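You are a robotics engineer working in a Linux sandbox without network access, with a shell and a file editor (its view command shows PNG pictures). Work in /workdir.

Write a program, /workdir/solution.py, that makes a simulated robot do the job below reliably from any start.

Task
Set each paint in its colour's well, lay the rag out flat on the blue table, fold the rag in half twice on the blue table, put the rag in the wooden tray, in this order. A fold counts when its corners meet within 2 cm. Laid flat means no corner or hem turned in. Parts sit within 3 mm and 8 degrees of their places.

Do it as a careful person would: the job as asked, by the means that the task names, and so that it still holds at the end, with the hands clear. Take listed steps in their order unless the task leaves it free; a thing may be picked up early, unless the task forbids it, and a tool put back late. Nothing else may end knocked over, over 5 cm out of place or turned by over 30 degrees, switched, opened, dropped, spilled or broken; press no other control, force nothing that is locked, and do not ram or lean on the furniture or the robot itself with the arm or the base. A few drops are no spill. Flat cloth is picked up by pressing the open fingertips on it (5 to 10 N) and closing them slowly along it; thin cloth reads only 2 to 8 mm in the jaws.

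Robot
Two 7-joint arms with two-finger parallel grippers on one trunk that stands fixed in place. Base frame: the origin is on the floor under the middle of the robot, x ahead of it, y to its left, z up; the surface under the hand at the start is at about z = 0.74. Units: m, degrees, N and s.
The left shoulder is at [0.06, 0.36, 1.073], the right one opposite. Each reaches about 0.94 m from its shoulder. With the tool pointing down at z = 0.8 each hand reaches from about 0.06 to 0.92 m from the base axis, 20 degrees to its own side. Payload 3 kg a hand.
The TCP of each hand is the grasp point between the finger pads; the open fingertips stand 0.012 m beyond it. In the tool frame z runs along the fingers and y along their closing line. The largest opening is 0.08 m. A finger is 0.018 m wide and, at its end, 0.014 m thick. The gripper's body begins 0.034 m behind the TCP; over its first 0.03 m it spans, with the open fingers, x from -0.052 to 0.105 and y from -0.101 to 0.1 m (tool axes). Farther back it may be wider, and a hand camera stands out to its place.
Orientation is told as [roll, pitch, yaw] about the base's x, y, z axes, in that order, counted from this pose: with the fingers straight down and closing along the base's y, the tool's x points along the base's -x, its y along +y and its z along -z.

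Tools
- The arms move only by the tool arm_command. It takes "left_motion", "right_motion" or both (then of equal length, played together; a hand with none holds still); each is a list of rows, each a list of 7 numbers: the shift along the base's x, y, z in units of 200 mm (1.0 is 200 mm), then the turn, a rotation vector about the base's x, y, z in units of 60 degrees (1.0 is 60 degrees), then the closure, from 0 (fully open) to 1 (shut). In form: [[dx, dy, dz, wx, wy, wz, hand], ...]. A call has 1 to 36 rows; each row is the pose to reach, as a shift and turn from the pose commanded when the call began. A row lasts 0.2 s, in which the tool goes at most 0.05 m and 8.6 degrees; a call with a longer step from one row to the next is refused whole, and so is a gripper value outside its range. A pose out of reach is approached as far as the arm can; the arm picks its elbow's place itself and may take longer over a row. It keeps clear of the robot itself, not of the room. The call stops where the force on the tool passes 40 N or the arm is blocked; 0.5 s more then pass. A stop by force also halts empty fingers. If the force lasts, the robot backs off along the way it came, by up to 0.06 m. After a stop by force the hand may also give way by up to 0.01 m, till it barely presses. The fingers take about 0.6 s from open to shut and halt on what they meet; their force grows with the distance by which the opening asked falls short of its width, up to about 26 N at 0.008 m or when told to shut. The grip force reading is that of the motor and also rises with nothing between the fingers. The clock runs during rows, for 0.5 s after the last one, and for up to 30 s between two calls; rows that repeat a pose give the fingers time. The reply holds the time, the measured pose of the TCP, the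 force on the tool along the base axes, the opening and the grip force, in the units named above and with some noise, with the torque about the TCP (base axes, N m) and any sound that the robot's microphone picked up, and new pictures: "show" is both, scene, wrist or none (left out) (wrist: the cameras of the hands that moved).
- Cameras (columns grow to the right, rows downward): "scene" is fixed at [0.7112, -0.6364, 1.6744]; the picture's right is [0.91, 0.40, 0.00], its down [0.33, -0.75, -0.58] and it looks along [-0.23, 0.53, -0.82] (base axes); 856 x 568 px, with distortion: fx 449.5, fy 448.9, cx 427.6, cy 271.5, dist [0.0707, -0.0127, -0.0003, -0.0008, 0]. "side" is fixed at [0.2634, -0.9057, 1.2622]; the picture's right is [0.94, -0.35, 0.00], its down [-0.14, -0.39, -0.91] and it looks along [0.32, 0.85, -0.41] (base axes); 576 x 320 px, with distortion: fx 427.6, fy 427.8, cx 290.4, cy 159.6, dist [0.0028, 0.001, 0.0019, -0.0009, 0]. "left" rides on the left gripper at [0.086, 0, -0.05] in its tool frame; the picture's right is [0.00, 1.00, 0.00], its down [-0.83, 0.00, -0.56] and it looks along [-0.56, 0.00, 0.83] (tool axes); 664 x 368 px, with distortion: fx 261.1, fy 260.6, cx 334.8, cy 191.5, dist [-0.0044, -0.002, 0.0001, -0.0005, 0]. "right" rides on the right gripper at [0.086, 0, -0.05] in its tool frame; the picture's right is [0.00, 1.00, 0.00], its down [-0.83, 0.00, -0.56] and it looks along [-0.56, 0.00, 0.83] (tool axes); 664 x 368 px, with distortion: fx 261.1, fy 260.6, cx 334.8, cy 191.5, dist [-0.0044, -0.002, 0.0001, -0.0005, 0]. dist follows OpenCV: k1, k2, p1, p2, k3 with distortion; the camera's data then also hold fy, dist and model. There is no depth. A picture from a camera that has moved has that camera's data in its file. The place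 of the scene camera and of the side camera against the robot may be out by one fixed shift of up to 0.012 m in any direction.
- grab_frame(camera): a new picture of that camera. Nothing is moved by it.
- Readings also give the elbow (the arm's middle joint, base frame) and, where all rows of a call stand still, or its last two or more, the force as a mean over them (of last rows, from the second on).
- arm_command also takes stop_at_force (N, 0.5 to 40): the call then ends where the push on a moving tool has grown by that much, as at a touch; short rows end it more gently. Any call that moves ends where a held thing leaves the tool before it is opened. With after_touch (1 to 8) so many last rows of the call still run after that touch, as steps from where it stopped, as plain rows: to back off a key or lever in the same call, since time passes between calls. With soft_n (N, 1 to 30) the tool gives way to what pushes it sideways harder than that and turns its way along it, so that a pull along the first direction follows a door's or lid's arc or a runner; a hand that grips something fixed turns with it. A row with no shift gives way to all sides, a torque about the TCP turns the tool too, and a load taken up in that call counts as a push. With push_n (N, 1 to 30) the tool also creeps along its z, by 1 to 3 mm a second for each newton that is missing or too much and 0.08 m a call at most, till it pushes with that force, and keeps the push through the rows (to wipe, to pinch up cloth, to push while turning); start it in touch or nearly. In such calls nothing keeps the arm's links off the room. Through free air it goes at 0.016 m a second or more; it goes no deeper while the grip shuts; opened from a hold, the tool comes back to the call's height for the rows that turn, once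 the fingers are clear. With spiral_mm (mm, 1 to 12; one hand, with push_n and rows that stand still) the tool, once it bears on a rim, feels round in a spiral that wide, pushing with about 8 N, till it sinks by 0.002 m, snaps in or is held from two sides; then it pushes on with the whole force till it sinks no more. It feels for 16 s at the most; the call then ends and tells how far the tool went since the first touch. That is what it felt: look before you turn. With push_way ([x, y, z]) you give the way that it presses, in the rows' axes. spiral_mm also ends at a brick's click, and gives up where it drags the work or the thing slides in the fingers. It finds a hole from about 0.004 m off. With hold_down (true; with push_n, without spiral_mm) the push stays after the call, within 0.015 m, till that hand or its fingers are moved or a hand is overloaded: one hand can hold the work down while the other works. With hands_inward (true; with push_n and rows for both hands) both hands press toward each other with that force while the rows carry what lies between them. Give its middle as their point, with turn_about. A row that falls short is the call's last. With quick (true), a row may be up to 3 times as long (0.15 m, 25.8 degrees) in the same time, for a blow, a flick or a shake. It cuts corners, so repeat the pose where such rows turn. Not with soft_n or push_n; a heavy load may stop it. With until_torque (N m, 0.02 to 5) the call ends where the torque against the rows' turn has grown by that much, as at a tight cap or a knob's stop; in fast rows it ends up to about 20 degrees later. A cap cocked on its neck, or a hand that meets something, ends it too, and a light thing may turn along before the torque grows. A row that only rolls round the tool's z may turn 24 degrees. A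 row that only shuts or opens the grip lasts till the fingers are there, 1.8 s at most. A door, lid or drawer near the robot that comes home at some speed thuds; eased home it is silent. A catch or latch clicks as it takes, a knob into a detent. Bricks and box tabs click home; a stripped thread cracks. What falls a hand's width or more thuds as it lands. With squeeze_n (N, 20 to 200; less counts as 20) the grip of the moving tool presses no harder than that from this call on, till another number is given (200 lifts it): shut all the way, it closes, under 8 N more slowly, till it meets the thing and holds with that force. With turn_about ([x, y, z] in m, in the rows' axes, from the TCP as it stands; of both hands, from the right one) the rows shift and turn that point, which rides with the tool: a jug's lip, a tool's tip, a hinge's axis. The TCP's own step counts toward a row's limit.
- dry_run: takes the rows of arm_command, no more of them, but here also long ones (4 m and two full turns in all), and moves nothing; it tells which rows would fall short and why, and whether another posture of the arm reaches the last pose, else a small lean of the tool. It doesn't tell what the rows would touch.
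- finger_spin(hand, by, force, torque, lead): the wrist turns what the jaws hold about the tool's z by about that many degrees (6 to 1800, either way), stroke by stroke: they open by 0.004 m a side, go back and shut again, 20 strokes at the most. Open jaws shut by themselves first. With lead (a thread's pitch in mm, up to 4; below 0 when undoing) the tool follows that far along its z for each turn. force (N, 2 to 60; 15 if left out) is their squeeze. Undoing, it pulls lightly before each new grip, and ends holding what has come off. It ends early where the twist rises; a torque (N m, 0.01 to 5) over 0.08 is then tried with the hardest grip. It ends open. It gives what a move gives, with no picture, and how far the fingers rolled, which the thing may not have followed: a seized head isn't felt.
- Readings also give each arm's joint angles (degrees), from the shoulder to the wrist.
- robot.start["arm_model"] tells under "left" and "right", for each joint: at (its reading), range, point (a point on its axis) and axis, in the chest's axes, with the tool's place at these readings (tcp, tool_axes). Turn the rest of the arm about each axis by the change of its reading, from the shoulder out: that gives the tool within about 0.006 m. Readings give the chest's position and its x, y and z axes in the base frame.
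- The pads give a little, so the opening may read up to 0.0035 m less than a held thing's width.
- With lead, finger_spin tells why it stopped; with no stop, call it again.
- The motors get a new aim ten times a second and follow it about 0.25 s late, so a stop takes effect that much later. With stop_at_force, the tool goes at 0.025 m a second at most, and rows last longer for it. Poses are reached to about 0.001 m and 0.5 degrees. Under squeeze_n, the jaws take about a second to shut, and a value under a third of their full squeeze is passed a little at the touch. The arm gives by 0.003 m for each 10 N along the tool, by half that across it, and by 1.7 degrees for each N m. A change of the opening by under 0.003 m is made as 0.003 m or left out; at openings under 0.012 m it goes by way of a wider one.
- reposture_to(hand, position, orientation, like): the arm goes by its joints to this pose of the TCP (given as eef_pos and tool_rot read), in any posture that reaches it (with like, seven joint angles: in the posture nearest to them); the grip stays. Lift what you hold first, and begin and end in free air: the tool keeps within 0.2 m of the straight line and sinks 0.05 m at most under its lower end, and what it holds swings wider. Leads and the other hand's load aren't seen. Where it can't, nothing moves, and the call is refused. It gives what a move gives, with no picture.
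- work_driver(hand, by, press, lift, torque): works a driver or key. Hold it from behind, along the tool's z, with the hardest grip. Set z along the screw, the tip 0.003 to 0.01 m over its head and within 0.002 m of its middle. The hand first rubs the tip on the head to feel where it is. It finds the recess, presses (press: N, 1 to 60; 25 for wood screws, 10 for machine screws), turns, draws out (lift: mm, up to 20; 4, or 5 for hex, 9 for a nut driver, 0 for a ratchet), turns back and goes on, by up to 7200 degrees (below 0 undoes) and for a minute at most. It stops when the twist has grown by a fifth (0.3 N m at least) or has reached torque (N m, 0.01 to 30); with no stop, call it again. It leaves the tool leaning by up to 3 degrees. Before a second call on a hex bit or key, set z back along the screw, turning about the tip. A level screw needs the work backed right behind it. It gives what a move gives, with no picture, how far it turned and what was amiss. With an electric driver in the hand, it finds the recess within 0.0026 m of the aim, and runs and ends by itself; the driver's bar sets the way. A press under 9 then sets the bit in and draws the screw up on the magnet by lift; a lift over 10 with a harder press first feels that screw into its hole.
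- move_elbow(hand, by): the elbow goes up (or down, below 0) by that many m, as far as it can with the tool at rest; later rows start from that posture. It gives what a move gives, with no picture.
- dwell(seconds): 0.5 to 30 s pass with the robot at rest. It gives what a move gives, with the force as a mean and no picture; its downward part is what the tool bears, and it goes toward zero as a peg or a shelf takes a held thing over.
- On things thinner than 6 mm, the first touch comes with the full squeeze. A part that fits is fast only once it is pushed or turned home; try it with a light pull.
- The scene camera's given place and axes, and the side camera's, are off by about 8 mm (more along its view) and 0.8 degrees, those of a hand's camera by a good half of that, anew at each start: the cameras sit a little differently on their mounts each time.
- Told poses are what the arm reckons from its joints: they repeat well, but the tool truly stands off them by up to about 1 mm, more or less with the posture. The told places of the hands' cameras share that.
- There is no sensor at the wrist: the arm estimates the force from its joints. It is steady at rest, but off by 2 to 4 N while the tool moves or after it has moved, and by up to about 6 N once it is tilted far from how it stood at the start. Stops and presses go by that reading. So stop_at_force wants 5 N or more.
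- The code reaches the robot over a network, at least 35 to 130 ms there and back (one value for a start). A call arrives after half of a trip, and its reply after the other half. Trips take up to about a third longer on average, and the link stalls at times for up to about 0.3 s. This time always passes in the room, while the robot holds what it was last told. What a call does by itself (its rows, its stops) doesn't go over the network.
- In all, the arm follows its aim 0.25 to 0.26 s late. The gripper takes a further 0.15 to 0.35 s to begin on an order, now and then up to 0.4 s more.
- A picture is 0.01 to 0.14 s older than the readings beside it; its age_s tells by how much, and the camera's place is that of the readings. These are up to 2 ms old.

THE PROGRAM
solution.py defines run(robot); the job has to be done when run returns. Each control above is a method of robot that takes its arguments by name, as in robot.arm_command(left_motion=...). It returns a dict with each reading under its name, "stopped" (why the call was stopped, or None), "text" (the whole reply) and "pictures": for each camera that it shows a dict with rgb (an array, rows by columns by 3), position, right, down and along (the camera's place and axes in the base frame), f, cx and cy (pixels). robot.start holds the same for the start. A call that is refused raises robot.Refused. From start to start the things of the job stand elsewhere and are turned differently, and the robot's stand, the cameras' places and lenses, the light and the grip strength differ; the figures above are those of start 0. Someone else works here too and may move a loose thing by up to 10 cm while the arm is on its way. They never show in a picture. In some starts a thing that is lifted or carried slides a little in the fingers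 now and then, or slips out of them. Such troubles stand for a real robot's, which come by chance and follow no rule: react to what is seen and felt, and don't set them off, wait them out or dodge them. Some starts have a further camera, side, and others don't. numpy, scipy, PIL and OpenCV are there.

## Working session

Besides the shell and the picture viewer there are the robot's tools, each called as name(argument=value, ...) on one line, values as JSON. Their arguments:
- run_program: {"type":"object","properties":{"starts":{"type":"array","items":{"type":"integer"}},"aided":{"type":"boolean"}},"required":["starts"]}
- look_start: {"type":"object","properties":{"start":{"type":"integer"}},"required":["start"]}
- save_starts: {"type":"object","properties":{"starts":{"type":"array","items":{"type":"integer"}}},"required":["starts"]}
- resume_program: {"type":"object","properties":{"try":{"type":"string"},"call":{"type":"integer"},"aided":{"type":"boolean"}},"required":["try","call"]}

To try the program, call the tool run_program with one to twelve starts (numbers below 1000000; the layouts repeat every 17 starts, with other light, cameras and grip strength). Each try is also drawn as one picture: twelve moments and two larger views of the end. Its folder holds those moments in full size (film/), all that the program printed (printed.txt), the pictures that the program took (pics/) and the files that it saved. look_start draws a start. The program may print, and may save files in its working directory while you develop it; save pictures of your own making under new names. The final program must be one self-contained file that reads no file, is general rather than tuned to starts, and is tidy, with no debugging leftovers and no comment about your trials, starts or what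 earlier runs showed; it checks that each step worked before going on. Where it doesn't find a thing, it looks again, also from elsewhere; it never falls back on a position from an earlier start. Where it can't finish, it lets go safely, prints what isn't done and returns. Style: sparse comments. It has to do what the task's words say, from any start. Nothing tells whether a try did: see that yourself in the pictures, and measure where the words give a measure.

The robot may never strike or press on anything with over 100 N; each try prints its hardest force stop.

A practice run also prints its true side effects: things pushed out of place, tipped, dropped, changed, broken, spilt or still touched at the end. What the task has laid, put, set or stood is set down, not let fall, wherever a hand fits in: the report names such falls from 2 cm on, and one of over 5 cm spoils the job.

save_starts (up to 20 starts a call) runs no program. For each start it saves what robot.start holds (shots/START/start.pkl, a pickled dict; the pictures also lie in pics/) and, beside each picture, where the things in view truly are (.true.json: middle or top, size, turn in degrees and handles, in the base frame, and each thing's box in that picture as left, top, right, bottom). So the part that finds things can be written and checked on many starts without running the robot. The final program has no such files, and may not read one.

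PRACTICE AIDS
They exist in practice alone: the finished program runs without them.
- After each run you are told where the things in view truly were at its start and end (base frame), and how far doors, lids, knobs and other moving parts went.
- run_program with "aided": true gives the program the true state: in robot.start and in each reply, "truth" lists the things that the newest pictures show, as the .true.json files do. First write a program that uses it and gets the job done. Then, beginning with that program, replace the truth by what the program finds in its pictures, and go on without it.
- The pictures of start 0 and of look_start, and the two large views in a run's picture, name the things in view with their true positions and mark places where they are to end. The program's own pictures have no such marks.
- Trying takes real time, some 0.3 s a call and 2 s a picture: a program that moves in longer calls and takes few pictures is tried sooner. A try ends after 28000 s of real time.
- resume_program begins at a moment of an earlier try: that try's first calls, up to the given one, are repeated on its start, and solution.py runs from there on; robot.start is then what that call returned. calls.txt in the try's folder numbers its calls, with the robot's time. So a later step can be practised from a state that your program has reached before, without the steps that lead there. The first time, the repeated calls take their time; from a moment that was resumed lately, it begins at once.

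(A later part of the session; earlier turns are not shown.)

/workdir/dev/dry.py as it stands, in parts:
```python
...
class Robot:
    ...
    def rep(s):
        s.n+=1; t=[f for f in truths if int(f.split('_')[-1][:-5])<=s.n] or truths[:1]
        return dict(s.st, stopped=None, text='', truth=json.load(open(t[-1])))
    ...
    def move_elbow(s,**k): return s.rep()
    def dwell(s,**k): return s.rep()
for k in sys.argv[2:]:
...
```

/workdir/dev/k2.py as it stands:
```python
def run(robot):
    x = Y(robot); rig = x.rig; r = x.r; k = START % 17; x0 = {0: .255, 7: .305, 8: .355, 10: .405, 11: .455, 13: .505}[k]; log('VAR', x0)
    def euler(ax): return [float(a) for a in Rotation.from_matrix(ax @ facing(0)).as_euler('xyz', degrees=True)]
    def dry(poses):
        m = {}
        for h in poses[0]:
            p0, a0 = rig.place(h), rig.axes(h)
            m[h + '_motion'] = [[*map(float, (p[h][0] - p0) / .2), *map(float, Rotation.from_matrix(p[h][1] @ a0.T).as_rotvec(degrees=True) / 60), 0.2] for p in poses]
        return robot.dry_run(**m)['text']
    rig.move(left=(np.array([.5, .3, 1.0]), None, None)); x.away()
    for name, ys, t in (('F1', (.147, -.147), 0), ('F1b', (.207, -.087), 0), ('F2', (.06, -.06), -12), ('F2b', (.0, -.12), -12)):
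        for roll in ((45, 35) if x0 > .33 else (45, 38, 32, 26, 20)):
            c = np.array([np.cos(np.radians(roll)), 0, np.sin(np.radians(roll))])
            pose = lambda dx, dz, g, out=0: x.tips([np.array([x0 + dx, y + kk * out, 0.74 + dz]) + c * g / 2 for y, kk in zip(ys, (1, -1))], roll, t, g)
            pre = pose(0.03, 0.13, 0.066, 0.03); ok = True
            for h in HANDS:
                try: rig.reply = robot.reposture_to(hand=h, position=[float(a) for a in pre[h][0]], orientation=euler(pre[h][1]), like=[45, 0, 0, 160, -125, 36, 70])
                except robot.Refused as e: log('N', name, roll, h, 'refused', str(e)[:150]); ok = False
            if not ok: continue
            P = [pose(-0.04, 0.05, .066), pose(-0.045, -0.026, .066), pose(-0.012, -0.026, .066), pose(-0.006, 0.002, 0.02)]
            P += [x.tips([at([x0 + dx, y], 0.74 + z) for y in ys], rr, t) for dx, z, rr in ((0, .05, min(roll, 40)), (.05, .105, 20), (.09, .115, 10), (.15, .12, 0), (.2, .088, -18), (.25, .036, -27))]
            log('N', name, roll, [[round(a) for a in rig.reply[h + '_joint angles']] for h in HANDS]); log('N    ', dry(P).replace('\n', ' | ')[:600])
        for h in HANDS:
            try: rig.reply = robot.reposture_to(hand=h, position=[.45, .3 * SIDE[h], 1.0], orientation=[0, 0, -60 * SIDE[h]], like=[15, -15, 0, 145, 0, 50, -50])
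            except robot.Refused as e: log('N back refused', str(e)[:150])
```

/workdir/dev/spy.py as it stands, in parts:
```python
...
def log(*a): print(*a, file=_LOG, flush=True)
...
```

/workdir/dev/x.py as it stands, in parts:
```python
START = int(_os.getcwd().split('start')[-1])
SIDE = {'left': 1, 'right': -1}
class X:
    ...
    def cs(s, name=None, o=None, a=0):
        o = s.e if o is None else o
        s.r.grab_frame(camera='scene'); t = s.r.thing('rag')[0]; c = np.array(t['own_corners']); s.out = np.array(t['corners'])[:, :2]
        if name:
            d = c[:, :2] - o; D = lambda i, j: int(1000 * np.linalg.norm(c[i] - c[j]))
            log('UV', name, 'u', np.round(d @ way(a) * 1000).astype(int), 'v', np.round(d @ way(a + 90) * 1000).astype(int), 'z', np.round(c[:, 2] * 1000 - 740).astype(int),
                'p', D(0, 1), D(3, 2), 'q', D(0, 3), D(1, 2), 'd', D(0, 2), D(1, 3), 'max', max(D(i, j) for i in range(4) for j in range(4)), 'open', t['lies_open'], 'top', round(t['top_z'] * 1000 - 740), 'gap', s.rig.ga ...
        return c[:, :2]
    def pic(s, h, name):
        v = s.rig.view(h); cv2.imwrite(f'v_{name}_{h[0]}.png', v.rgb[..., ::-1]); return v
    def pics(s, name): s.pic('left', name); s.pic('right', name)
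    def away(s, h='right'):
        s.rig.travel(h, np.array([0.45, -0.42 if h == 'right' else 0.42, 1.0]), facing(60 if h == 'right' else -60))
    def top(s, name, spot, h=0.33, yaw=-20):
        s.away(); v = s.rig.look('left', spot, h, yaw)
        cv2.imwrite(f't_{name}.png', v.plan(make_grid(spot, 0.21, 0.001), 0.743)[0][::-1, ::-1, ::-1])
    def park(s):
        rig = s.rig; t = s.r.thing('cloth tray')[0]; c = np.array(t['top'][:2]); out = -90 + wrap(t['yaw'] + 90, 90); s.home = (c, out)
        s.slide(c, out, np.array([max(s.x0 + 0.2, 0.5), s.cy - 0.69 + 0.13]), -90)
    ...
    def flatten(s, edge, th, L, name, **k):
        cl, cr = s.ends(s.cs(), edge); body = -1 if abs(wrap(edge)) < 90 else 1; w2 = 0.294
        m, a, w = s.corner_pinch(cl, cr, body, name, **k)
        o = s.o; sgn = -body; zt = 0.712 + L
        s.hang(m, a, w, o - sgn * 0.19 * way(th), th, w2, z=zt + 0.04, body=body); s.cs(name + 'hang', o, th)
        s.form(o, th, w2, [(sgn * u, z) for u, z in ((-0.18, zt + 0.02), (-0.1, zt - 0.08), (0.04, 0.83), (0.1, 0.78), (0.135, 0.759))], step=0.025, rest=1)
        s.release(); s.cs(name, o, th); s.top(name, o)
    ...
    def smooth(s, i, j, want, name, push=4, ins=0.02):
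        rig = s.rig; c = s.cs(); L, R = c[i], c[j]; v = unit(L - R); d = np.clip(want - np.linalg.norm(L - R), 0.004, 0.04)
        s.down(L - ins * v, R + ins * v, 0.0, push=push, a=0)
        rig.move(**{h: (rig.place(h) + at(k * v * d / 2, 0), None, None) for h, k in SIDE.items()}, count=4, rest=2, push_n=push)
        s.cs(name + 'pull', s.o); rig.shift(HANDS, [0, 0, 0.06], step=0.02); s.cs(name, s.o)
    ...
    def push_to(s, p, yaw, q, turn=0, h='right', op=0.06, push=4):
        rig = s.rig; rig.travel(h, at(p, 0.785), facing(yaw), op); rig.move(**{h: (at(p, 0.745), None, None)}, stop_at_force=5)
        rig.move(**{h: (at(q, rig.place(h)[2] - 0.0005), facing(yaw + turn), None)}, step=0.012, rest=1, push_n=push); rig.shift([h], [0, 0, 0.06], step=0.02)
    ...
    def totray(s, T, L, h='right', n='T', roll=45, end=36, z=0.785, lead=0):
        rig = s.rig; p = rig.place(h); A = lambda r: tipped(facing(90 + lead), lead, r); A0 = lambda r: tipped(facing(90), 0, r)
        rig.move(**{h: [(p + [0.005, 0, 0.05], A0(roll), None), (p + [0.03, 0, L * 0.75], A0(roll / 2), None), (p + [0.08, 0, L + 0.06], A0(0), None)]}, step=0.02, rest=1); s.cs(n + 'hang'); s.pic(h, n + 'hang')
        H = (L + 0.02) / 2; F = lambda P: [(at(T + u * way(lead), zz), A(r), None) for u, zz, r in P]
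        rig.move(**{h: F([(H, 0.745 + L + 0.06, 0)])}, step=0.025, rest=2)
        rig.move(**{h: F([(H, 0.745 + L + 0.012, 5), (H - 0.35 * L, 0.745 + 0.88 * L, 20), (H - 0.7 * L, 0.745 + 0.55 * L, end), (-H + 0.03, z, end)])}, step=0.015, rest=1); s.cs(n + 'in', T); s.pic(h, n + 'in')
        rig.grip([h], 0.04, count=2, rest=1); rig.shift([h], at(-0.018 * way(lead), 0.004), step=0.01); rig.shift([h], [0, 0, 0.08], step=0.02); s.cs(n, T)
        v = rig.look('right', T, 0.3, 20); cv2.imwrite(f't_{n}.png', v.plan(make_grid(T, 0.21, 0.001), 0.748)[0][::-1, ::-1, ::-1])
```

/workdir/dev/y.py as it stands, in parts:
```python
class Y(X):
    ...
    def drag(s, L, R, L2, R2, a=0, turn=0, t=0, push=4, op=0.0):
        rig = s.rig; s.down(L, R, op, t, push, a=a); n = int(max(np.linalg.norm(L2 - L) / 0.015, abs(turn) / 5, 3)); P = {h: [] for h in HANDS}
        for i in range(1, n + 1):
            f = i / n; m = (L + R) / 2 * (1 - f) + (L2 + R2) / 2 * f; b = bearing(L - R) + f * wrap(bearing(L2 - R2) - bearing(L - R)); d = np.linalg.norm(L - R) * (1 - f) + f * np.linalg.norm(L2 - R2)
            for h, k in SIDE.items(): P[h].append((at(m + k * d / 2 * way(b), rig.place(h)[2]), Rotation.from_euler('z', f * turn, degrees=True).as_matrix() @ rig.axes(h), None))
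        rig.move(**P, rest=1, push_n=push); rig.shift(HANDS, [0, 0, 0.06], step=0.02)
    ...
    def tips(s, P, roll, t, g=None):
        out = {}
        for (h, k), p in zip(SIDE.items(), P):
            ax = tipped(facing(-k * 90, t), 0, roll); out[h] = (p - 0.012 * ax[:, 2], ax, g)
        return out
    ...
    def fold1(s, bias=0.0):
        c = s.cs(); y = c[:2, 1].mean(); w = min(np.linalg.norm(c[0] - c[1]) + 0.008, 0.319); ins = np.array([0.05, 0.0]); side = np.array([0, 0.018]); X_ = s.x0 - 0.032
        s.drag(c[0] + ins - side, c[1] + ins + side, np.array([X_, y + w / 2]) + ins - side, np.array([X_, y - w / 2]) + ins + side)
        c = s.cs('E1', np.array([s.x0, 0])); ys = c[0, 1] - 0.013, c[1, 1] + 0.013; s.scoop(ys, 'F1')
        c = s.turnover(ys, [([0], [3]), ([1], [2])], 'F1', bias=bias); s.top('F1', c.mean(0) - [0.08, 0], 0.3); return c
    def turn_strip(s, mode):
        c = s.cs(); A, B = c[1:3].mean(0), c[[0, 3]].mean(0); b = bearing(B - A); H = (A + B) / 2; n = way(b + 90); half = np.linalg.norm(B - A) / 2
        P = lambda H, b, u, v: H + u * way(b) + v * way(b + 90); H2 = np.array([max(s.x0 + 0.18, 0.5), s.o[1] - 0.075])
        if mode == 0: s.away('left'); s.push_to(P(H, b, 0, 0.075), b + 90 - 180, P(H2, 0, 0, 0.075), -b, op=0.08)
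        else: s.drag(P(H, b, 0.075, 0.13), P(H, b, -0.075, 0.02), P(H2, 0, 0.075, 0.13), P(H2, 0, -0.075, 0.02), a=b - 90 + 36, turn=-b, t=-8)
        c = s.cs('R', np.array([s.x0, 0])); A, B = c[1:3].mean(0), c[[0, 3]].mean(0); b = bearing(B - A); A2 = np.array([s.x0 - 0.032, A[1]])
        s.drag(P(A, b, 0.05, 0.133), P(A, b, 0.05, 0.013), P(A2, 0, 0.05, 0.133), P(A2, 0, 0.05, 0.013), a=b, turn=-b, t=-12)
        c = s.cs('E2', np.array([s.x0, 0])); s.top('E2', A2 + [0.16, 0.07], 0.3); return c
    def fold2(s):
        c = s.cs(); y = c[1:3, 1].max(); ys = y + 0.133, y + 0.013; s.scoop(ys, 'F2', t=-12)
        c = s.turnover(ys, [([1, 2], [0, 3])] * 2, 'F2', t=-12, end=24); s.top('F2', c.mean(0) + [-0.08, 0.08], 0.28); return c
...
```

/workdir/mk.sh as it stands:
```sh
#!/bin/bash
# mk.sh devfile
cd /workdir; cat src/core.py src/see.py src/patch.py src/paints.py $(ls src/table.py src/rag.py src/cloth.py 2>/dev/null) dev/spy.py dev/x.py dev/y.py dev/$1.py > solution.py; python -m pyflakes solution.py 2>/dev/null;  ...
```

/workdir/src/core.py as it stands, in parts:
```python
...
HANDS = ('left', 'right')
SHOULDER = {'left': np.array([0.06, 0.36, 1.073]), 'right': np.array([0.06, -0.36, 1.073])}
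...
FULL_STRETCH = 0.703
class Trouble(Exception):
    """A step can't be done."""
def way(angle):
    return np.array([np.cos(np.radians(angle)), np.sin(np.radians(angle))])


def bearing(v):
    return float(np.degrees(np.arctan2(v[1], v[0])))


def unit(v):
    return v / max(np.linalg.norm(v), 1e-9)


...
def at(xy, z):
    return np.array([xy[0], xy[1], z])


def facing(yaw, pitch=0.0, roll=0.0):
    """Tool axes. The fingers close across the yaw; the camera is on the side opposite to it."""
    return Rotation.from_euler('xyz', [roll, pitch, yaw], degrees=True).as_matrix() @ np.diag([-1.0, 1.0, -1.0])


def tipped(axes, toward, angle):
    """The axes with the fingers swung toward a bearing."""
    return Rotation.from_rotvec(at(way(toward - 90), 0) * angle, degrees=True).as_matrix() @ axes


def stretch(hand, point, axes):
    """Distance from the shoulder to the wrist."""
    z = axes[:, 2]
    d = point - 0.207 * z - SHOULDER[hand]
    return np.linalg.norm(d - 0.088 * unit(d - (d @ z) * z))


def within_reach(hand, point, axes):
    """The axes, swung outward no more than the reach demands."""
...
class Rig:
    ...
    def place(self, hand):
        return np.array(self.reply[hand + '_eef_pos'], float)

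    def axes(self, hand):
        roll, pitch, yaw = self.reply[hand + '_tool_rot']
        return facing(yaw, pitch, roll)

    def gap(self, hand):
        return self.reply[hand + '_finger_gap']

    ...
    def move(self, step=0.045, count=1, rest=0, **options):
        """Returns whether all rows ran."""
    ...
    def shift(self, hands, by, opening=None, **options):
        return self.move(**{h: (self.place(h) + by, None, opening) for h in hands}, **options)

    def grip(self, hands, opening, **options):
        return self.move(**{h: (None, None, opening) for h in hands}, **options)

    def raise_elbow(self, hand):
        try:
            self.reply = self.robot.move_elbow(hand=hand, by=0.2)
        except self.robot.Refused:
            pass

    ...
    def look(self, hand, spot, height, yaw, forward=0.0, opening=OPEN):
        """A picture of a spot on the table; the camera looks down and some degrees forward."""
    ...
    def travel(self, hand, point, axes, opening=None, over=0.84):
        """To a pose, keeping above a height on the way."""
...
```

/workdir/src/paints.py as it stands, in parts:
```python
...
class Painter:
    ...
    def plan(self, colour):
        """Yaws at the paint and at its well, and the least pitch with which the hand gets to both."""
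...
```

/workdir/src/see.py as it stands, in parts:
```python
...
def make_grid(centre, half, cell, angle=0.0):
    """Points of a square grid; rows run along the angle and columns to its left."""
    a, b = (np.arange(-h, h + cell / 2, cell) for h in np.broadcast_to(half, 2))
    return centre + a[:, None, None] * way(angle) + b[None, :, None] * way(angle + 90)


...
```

View /workdir/dev/a.png

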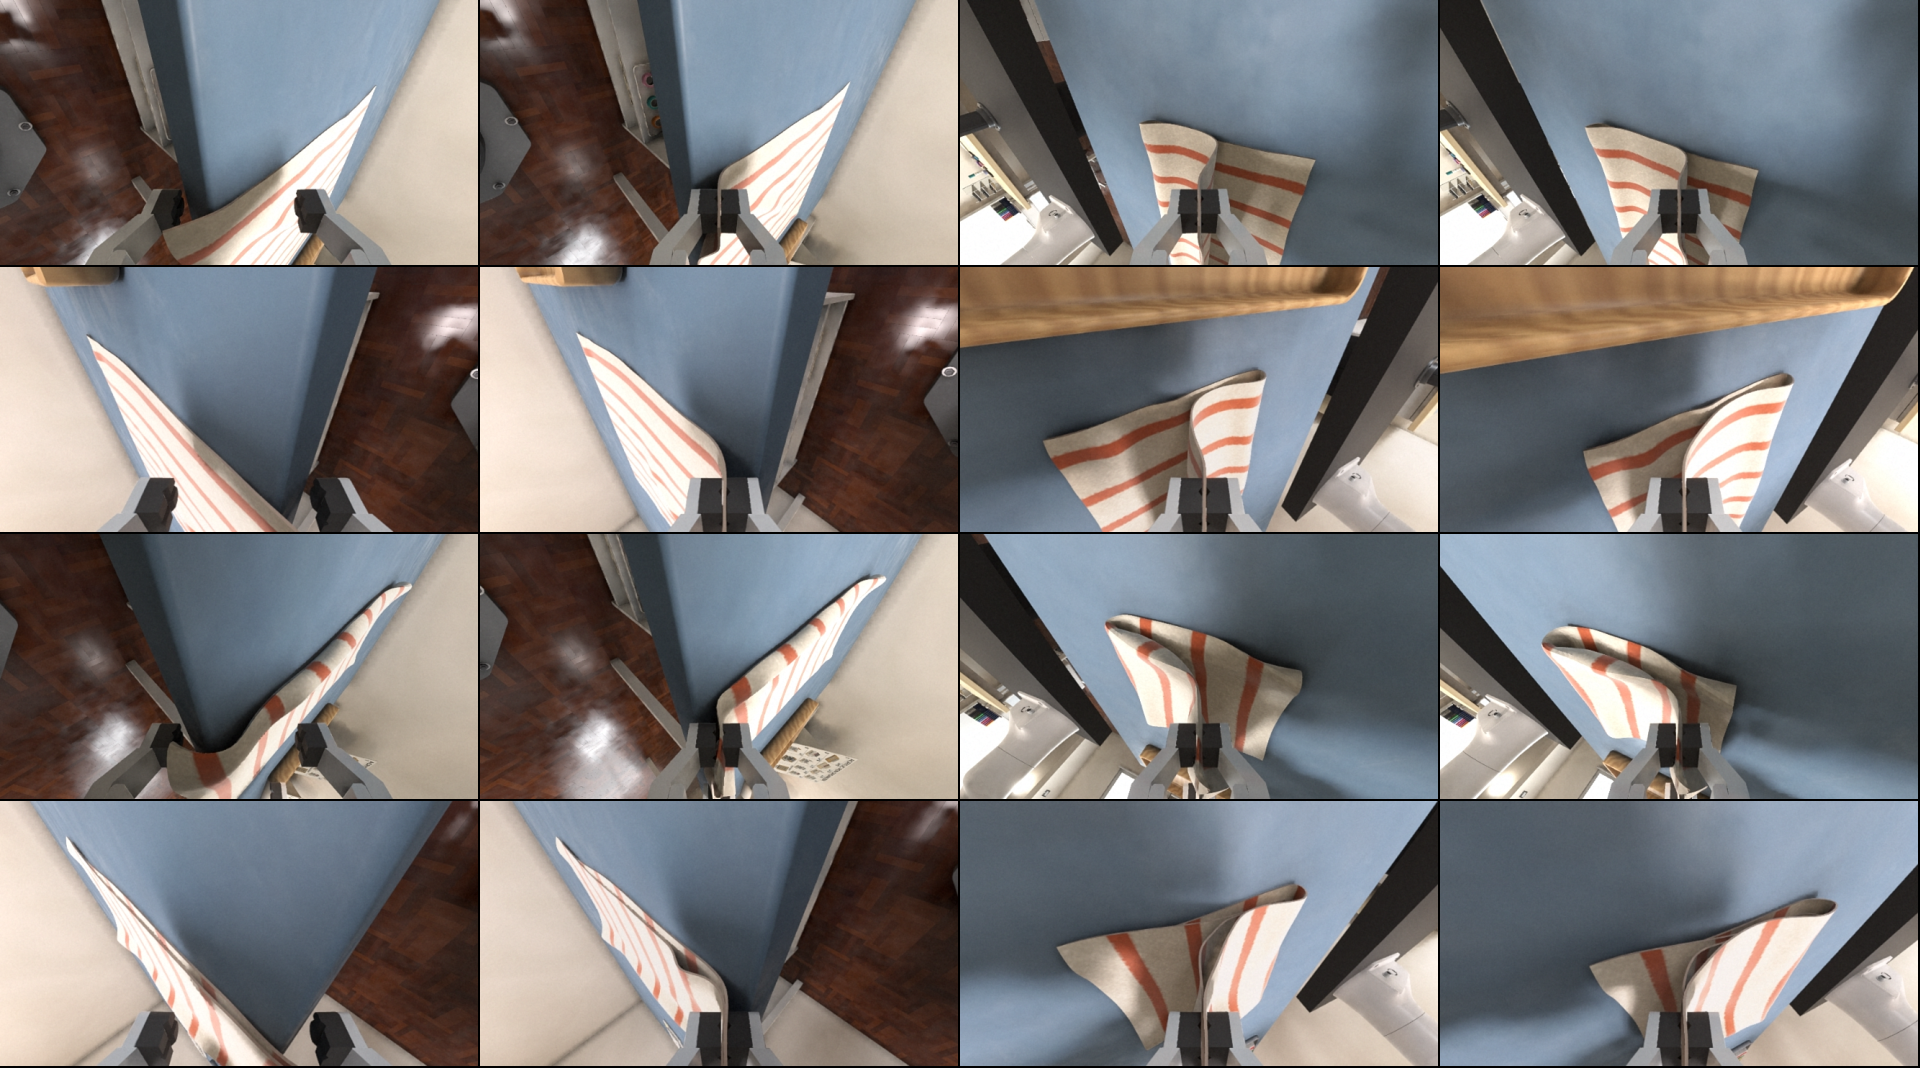

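```bash
cd /workdir; cat > dev/z.py <<'E'

class Z(Y):
    def __init__(s, robot):
        Y.__init__(s, robot); s.robot = robot; s.e[0] = np.clip(s.x0 + 0.07, 0.40, 0.535); s.o = s.e + [0.16, 0]; s.O = np.array([s.x0, 0])
    def pull(s, p, q):
        rig = s.rig; h = min(HANDS, key=lambda h: max(np.linalg.norm(a - SHOULDER[h][:2]) for a in (p, q)))
        s.away('left' if h == 'right' else 'right')
        far = max((p, q), key=lambda a: np.linalg.norm(a - SHOULDER[h][:2])); ax = within_reach(h, at(far + 0.012 * unit(far - SHOULDER[h][:2]), 0.745), facing(bearing(far - SHOULDER[h][:2]) + 180 * 0 - SIDE[h] * 60))
        tip = lambda a, z: at(a, z) - 0.012 * ax[:, 2]
        rig.travel(h, tip(p, 0.77), ax, 0.0); rig.move(**{h: (tip(p, 0.733), ax, None)}, stop_at_force=5)
        rig.move(**{h: (at(tip(q, 0), rig.place(h)[2] - 0.0005), ax, None)}, step=0.015, rest=1, push_n=4, push_way=[0, 0, -1]); rig.shift([h], [0, 0, 0.07], step=0.025)
    def near(s):
        for _ in range(4):
            c = s.cs()
            for h, k, i, b, ins in (('right', -1, 2, -110, (-0.03, 0.02)), ('left', 1, 3, 180, (-0.07, -0.025))):
                ok = lambda p: stretch(h, at(p - [0.018, k * 0.012], 0.75), facing(-k * 90)) < FULL_STRETCH - 0.004
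                if ok(c[i]): continue
                t = 0.0
                while not ok(c[i] + t * way(b)) and t < 0.25: t += 0.005
                s.pull(c[i] + ins, c[i] + ins + (t + 0.015) * way(b)); s.cs('P', s.O); break
            else: return
    def dry(s, poses):
        m = {}; rig = s.rig
        for h in poses[0]:
            p0, a0 = rig.place(h), rig.axes(h)
            m[h + '_motion'] = [[*map(float, (p[h][0] - p0) / .2), *map(float, Rotation.from_matrix(p[h][1] @ a0.T).as_rotvec(degrees=True) / 60), 0.2] for p in poses]
        return 'short' not in s.robot.dry_run(**m)['text']
    def scoop(s, ys, n, roll=45, t=0, hands=HANDS):
        rig = s.rig
        def pose(dx, dz, g, r, out=0):
            P = s.tips([np.array([s.x0 + dx, y + k * out, 0.74 + dz]) + np.array([np.cos(np.radians(r)), 0, np.sin(np.radians(r))]) * g / 2 for y, k in zip(ys, (1, -1))], r, t, g)
            return {h: P[h] for h in hands}
        go = lambda P, **k: rig.move(**{h: [p[h] for p in P] for h in hands}, **k)
        pre = pose(max(0.03, 0.385 - s.x0), 0.14, 0.066, 45, 0.05)
        go([{h: (p, facing(-SIDE[h] * 90, t), g) for h, (p, _, g) in pre.items()}])
        for h in hands: rig.reply = s.r.reposture_to(hand=h, position=[float(a) for a in pre[h][0]], orientation=[float(a) for a in Rotation.from_matrix(pre[h][1] @ facing(0)).as_euler('xyz', degrees=True)], like=[45, 0, 0, 160, -125, 36, 70])
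        for r0, r1, r2, dz, g in ((45, 45, 45, -0.026, 0.066), (28, 36, 42, -0.026, 0.076), (24, 32, 38, -0.026, 0.078), (20, 24, 29, -0.018, 0.078), (18, 22, 26, -0.016, 0.079)):
            P = [pose(-0.042, 0.04, g, r0), pose(-0.045, dz, g, r0), pose(-0.012 if r0 > 40 else -0.018, dz, g, r0), pose(-0.008, -0.004, 0.04, r1), pose(-0.006, 0.002 + (45 - r2) * 0.0004, 0.02, r2)]
            if s.dry(P): break
        else: raise Trouble('no scoop')
        log('N', n, 'roll', r0); s.roll = r2
        go(P[:1]); go(P[1:3], step=0.018, rest=1); s.pics(n + '0'); go(P[3:], count=3, rest=1)
        rig.grip(hands, 0, rest=1, squeeze_n=26); s.pics(n + '1'); s.cs(n + 'shut', s.O)
        if min(rig.gap(h) for h in hands) < 0.001: raise Trouble('empty')
    def straighten(s):
        c = s.cs(); y = c[:, 1].mean(); w = min(np.linalg.norm(c[0] - c[1]) + 0.008, 0.319); ins = np.array([0.03, 0.0]); side = np.array([0, 0.018]); X_ = max(c[:2, 0].mean() - 0.05, s.x0 + 0.008)
        s.drag(c[0] + ins - side, c[1] + ins + side, np.array([X_, y + w / 2]) + ins - side, np.array([X_, y - w / 2]) + ins + side); s.cs('D', s.O)
    def carry(s, T, flip=1, over=0.042):
        s.away('left'); c = s.cs(); C = c.mean(0); b = bearing(s.out.mean(0) - C); b %= 360; p = C + 0.10 * way(b); y = s.o[1] - 0.05; q = np.array([max(s.x0 + 0.14, 0.45), y])
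        s.push_to(p, b, q, -b, op=0.07); c = s.cs('R2', s.O); C = c.mean(0); b = bearing(s.out.mean(0) - C)
        s.push_to(C + (over + 0.033) * way(b), b, np.array([s.x0 + 0.033, y]), -b); c = s.cs('slid', s.O)
        s.scoop([0, c.mean(0)[1]], 'T', hands=['right']); s.totray(T, 0.237 - over, flip)
    def totray(s, T, L, flip, h='right', n='T', end=27, z=0.792, lead=45):
        rig = s.rig; p = rig.place(h); A = lambda r: tipped(facing(90 + lead - 180 * flip), lead, r); A0 = lambda r: tipped(facing(90), 0, r); roll = s.roll
        rig.move(**{h: [(p + [0.005, 0, 0.05], A0(roll), None), (p + [0.04, 0, L * 0.75], A0(roll / 2), None), (at([max(p[0] + 0.08, 0.45), p[1]], p[2] + L + 0.06), A0(0), None)]}, step=0.02, rest=1); s.cs(n + 'hang')
        H = (L + 0.02) / 2; F = lambda P: [(at(T + u * way(lead), zz), A(r), None) for u, zz, r in P]
        rig.move(**{h: F([(H, 0.745 + L + 0.06, 0)])}, step=0.025, rest=2); rig.raise_elbow(h)
        rig.move(**{h: F([(H, 0.745 + L + 0.012, 5), (H - 0.35 * L, 0.745 + 0.88 * L, 20), (H - 0.7 * L, 0.745 + 0.55 * L, end), (-H + 0.03, z, end)])}, step=0.015, rest=1); s.cs(n + 'in', T); s.pic(h, n + 'in')
        rig.grip([h], 0.04, count=2, rest=1); rig.shift([h], at(-0.018 * way(lead), 0.006), step=0.01); rig.shift([h], [0, 0, 0.08], step=0.02); s.cs(n, T)
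        v = rig.look('right', T, 0.3, 20); cv2.imwrite(f't_{n}.png', v.plan(make_grid(T, 0.21, 0.001), 0.748)[0][::-1, ::-1, ::-1])
E
cat > dev/q11.py <<'E'

def run(robot):
    x = Z(robot); k = [1, 6, 2, 3, 4, 12, 0, 7, 9, 13, 16, 8].index(START % 17); log('VAR', k % 3 > 0, k % 2)
    try:
        x.away('left'); x.park(); T = np.array([max(x.x0 + 0.2, 0.5), x.cy - 0.56]); x.near()
        x.flatten(0, 0, 0.32, 'A'); x.straighten()
        x.smooth(3, 1, 0.456, 'S1'); x.smooth(0, 2, 0.448, 'S2'); x.top('S', x.cs().mean(0))
        x.fold1(0.002); x.turn_strip(0); x.fold2(); x.carry(T, k % 3 > 0, (0.042, 0.052)[k % 2])
    except (Trouble, robot.Refused) as e: log('TROUBLE', e)
E
sed -i 's#dev/y.py dev/\$1.py#dev/y.py dev/z.py dev/$1.py#' mk.sh
python - <<'E'
import re
s=open('/workdir/dev/dry.py').read()
if 'reposture' not in s:
    s=s.replace("    def dwell(","    def dry_run(s,**k): return dict(text='every row is in reach')\n    def reposture_to(s,hand,position,orientation,like=None): s.st[hand+'_eef_pos']=position; s.st[hand+'_tool_rot']=orientation; return s.rep()\n    def dwell(")
    open('/workdir/dev/dry.py','w').write(s)
E
./mk.sh q11; python dev/dry.py 050_start10 1 4
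```

```text
1 ok 223
4 ok 223
```

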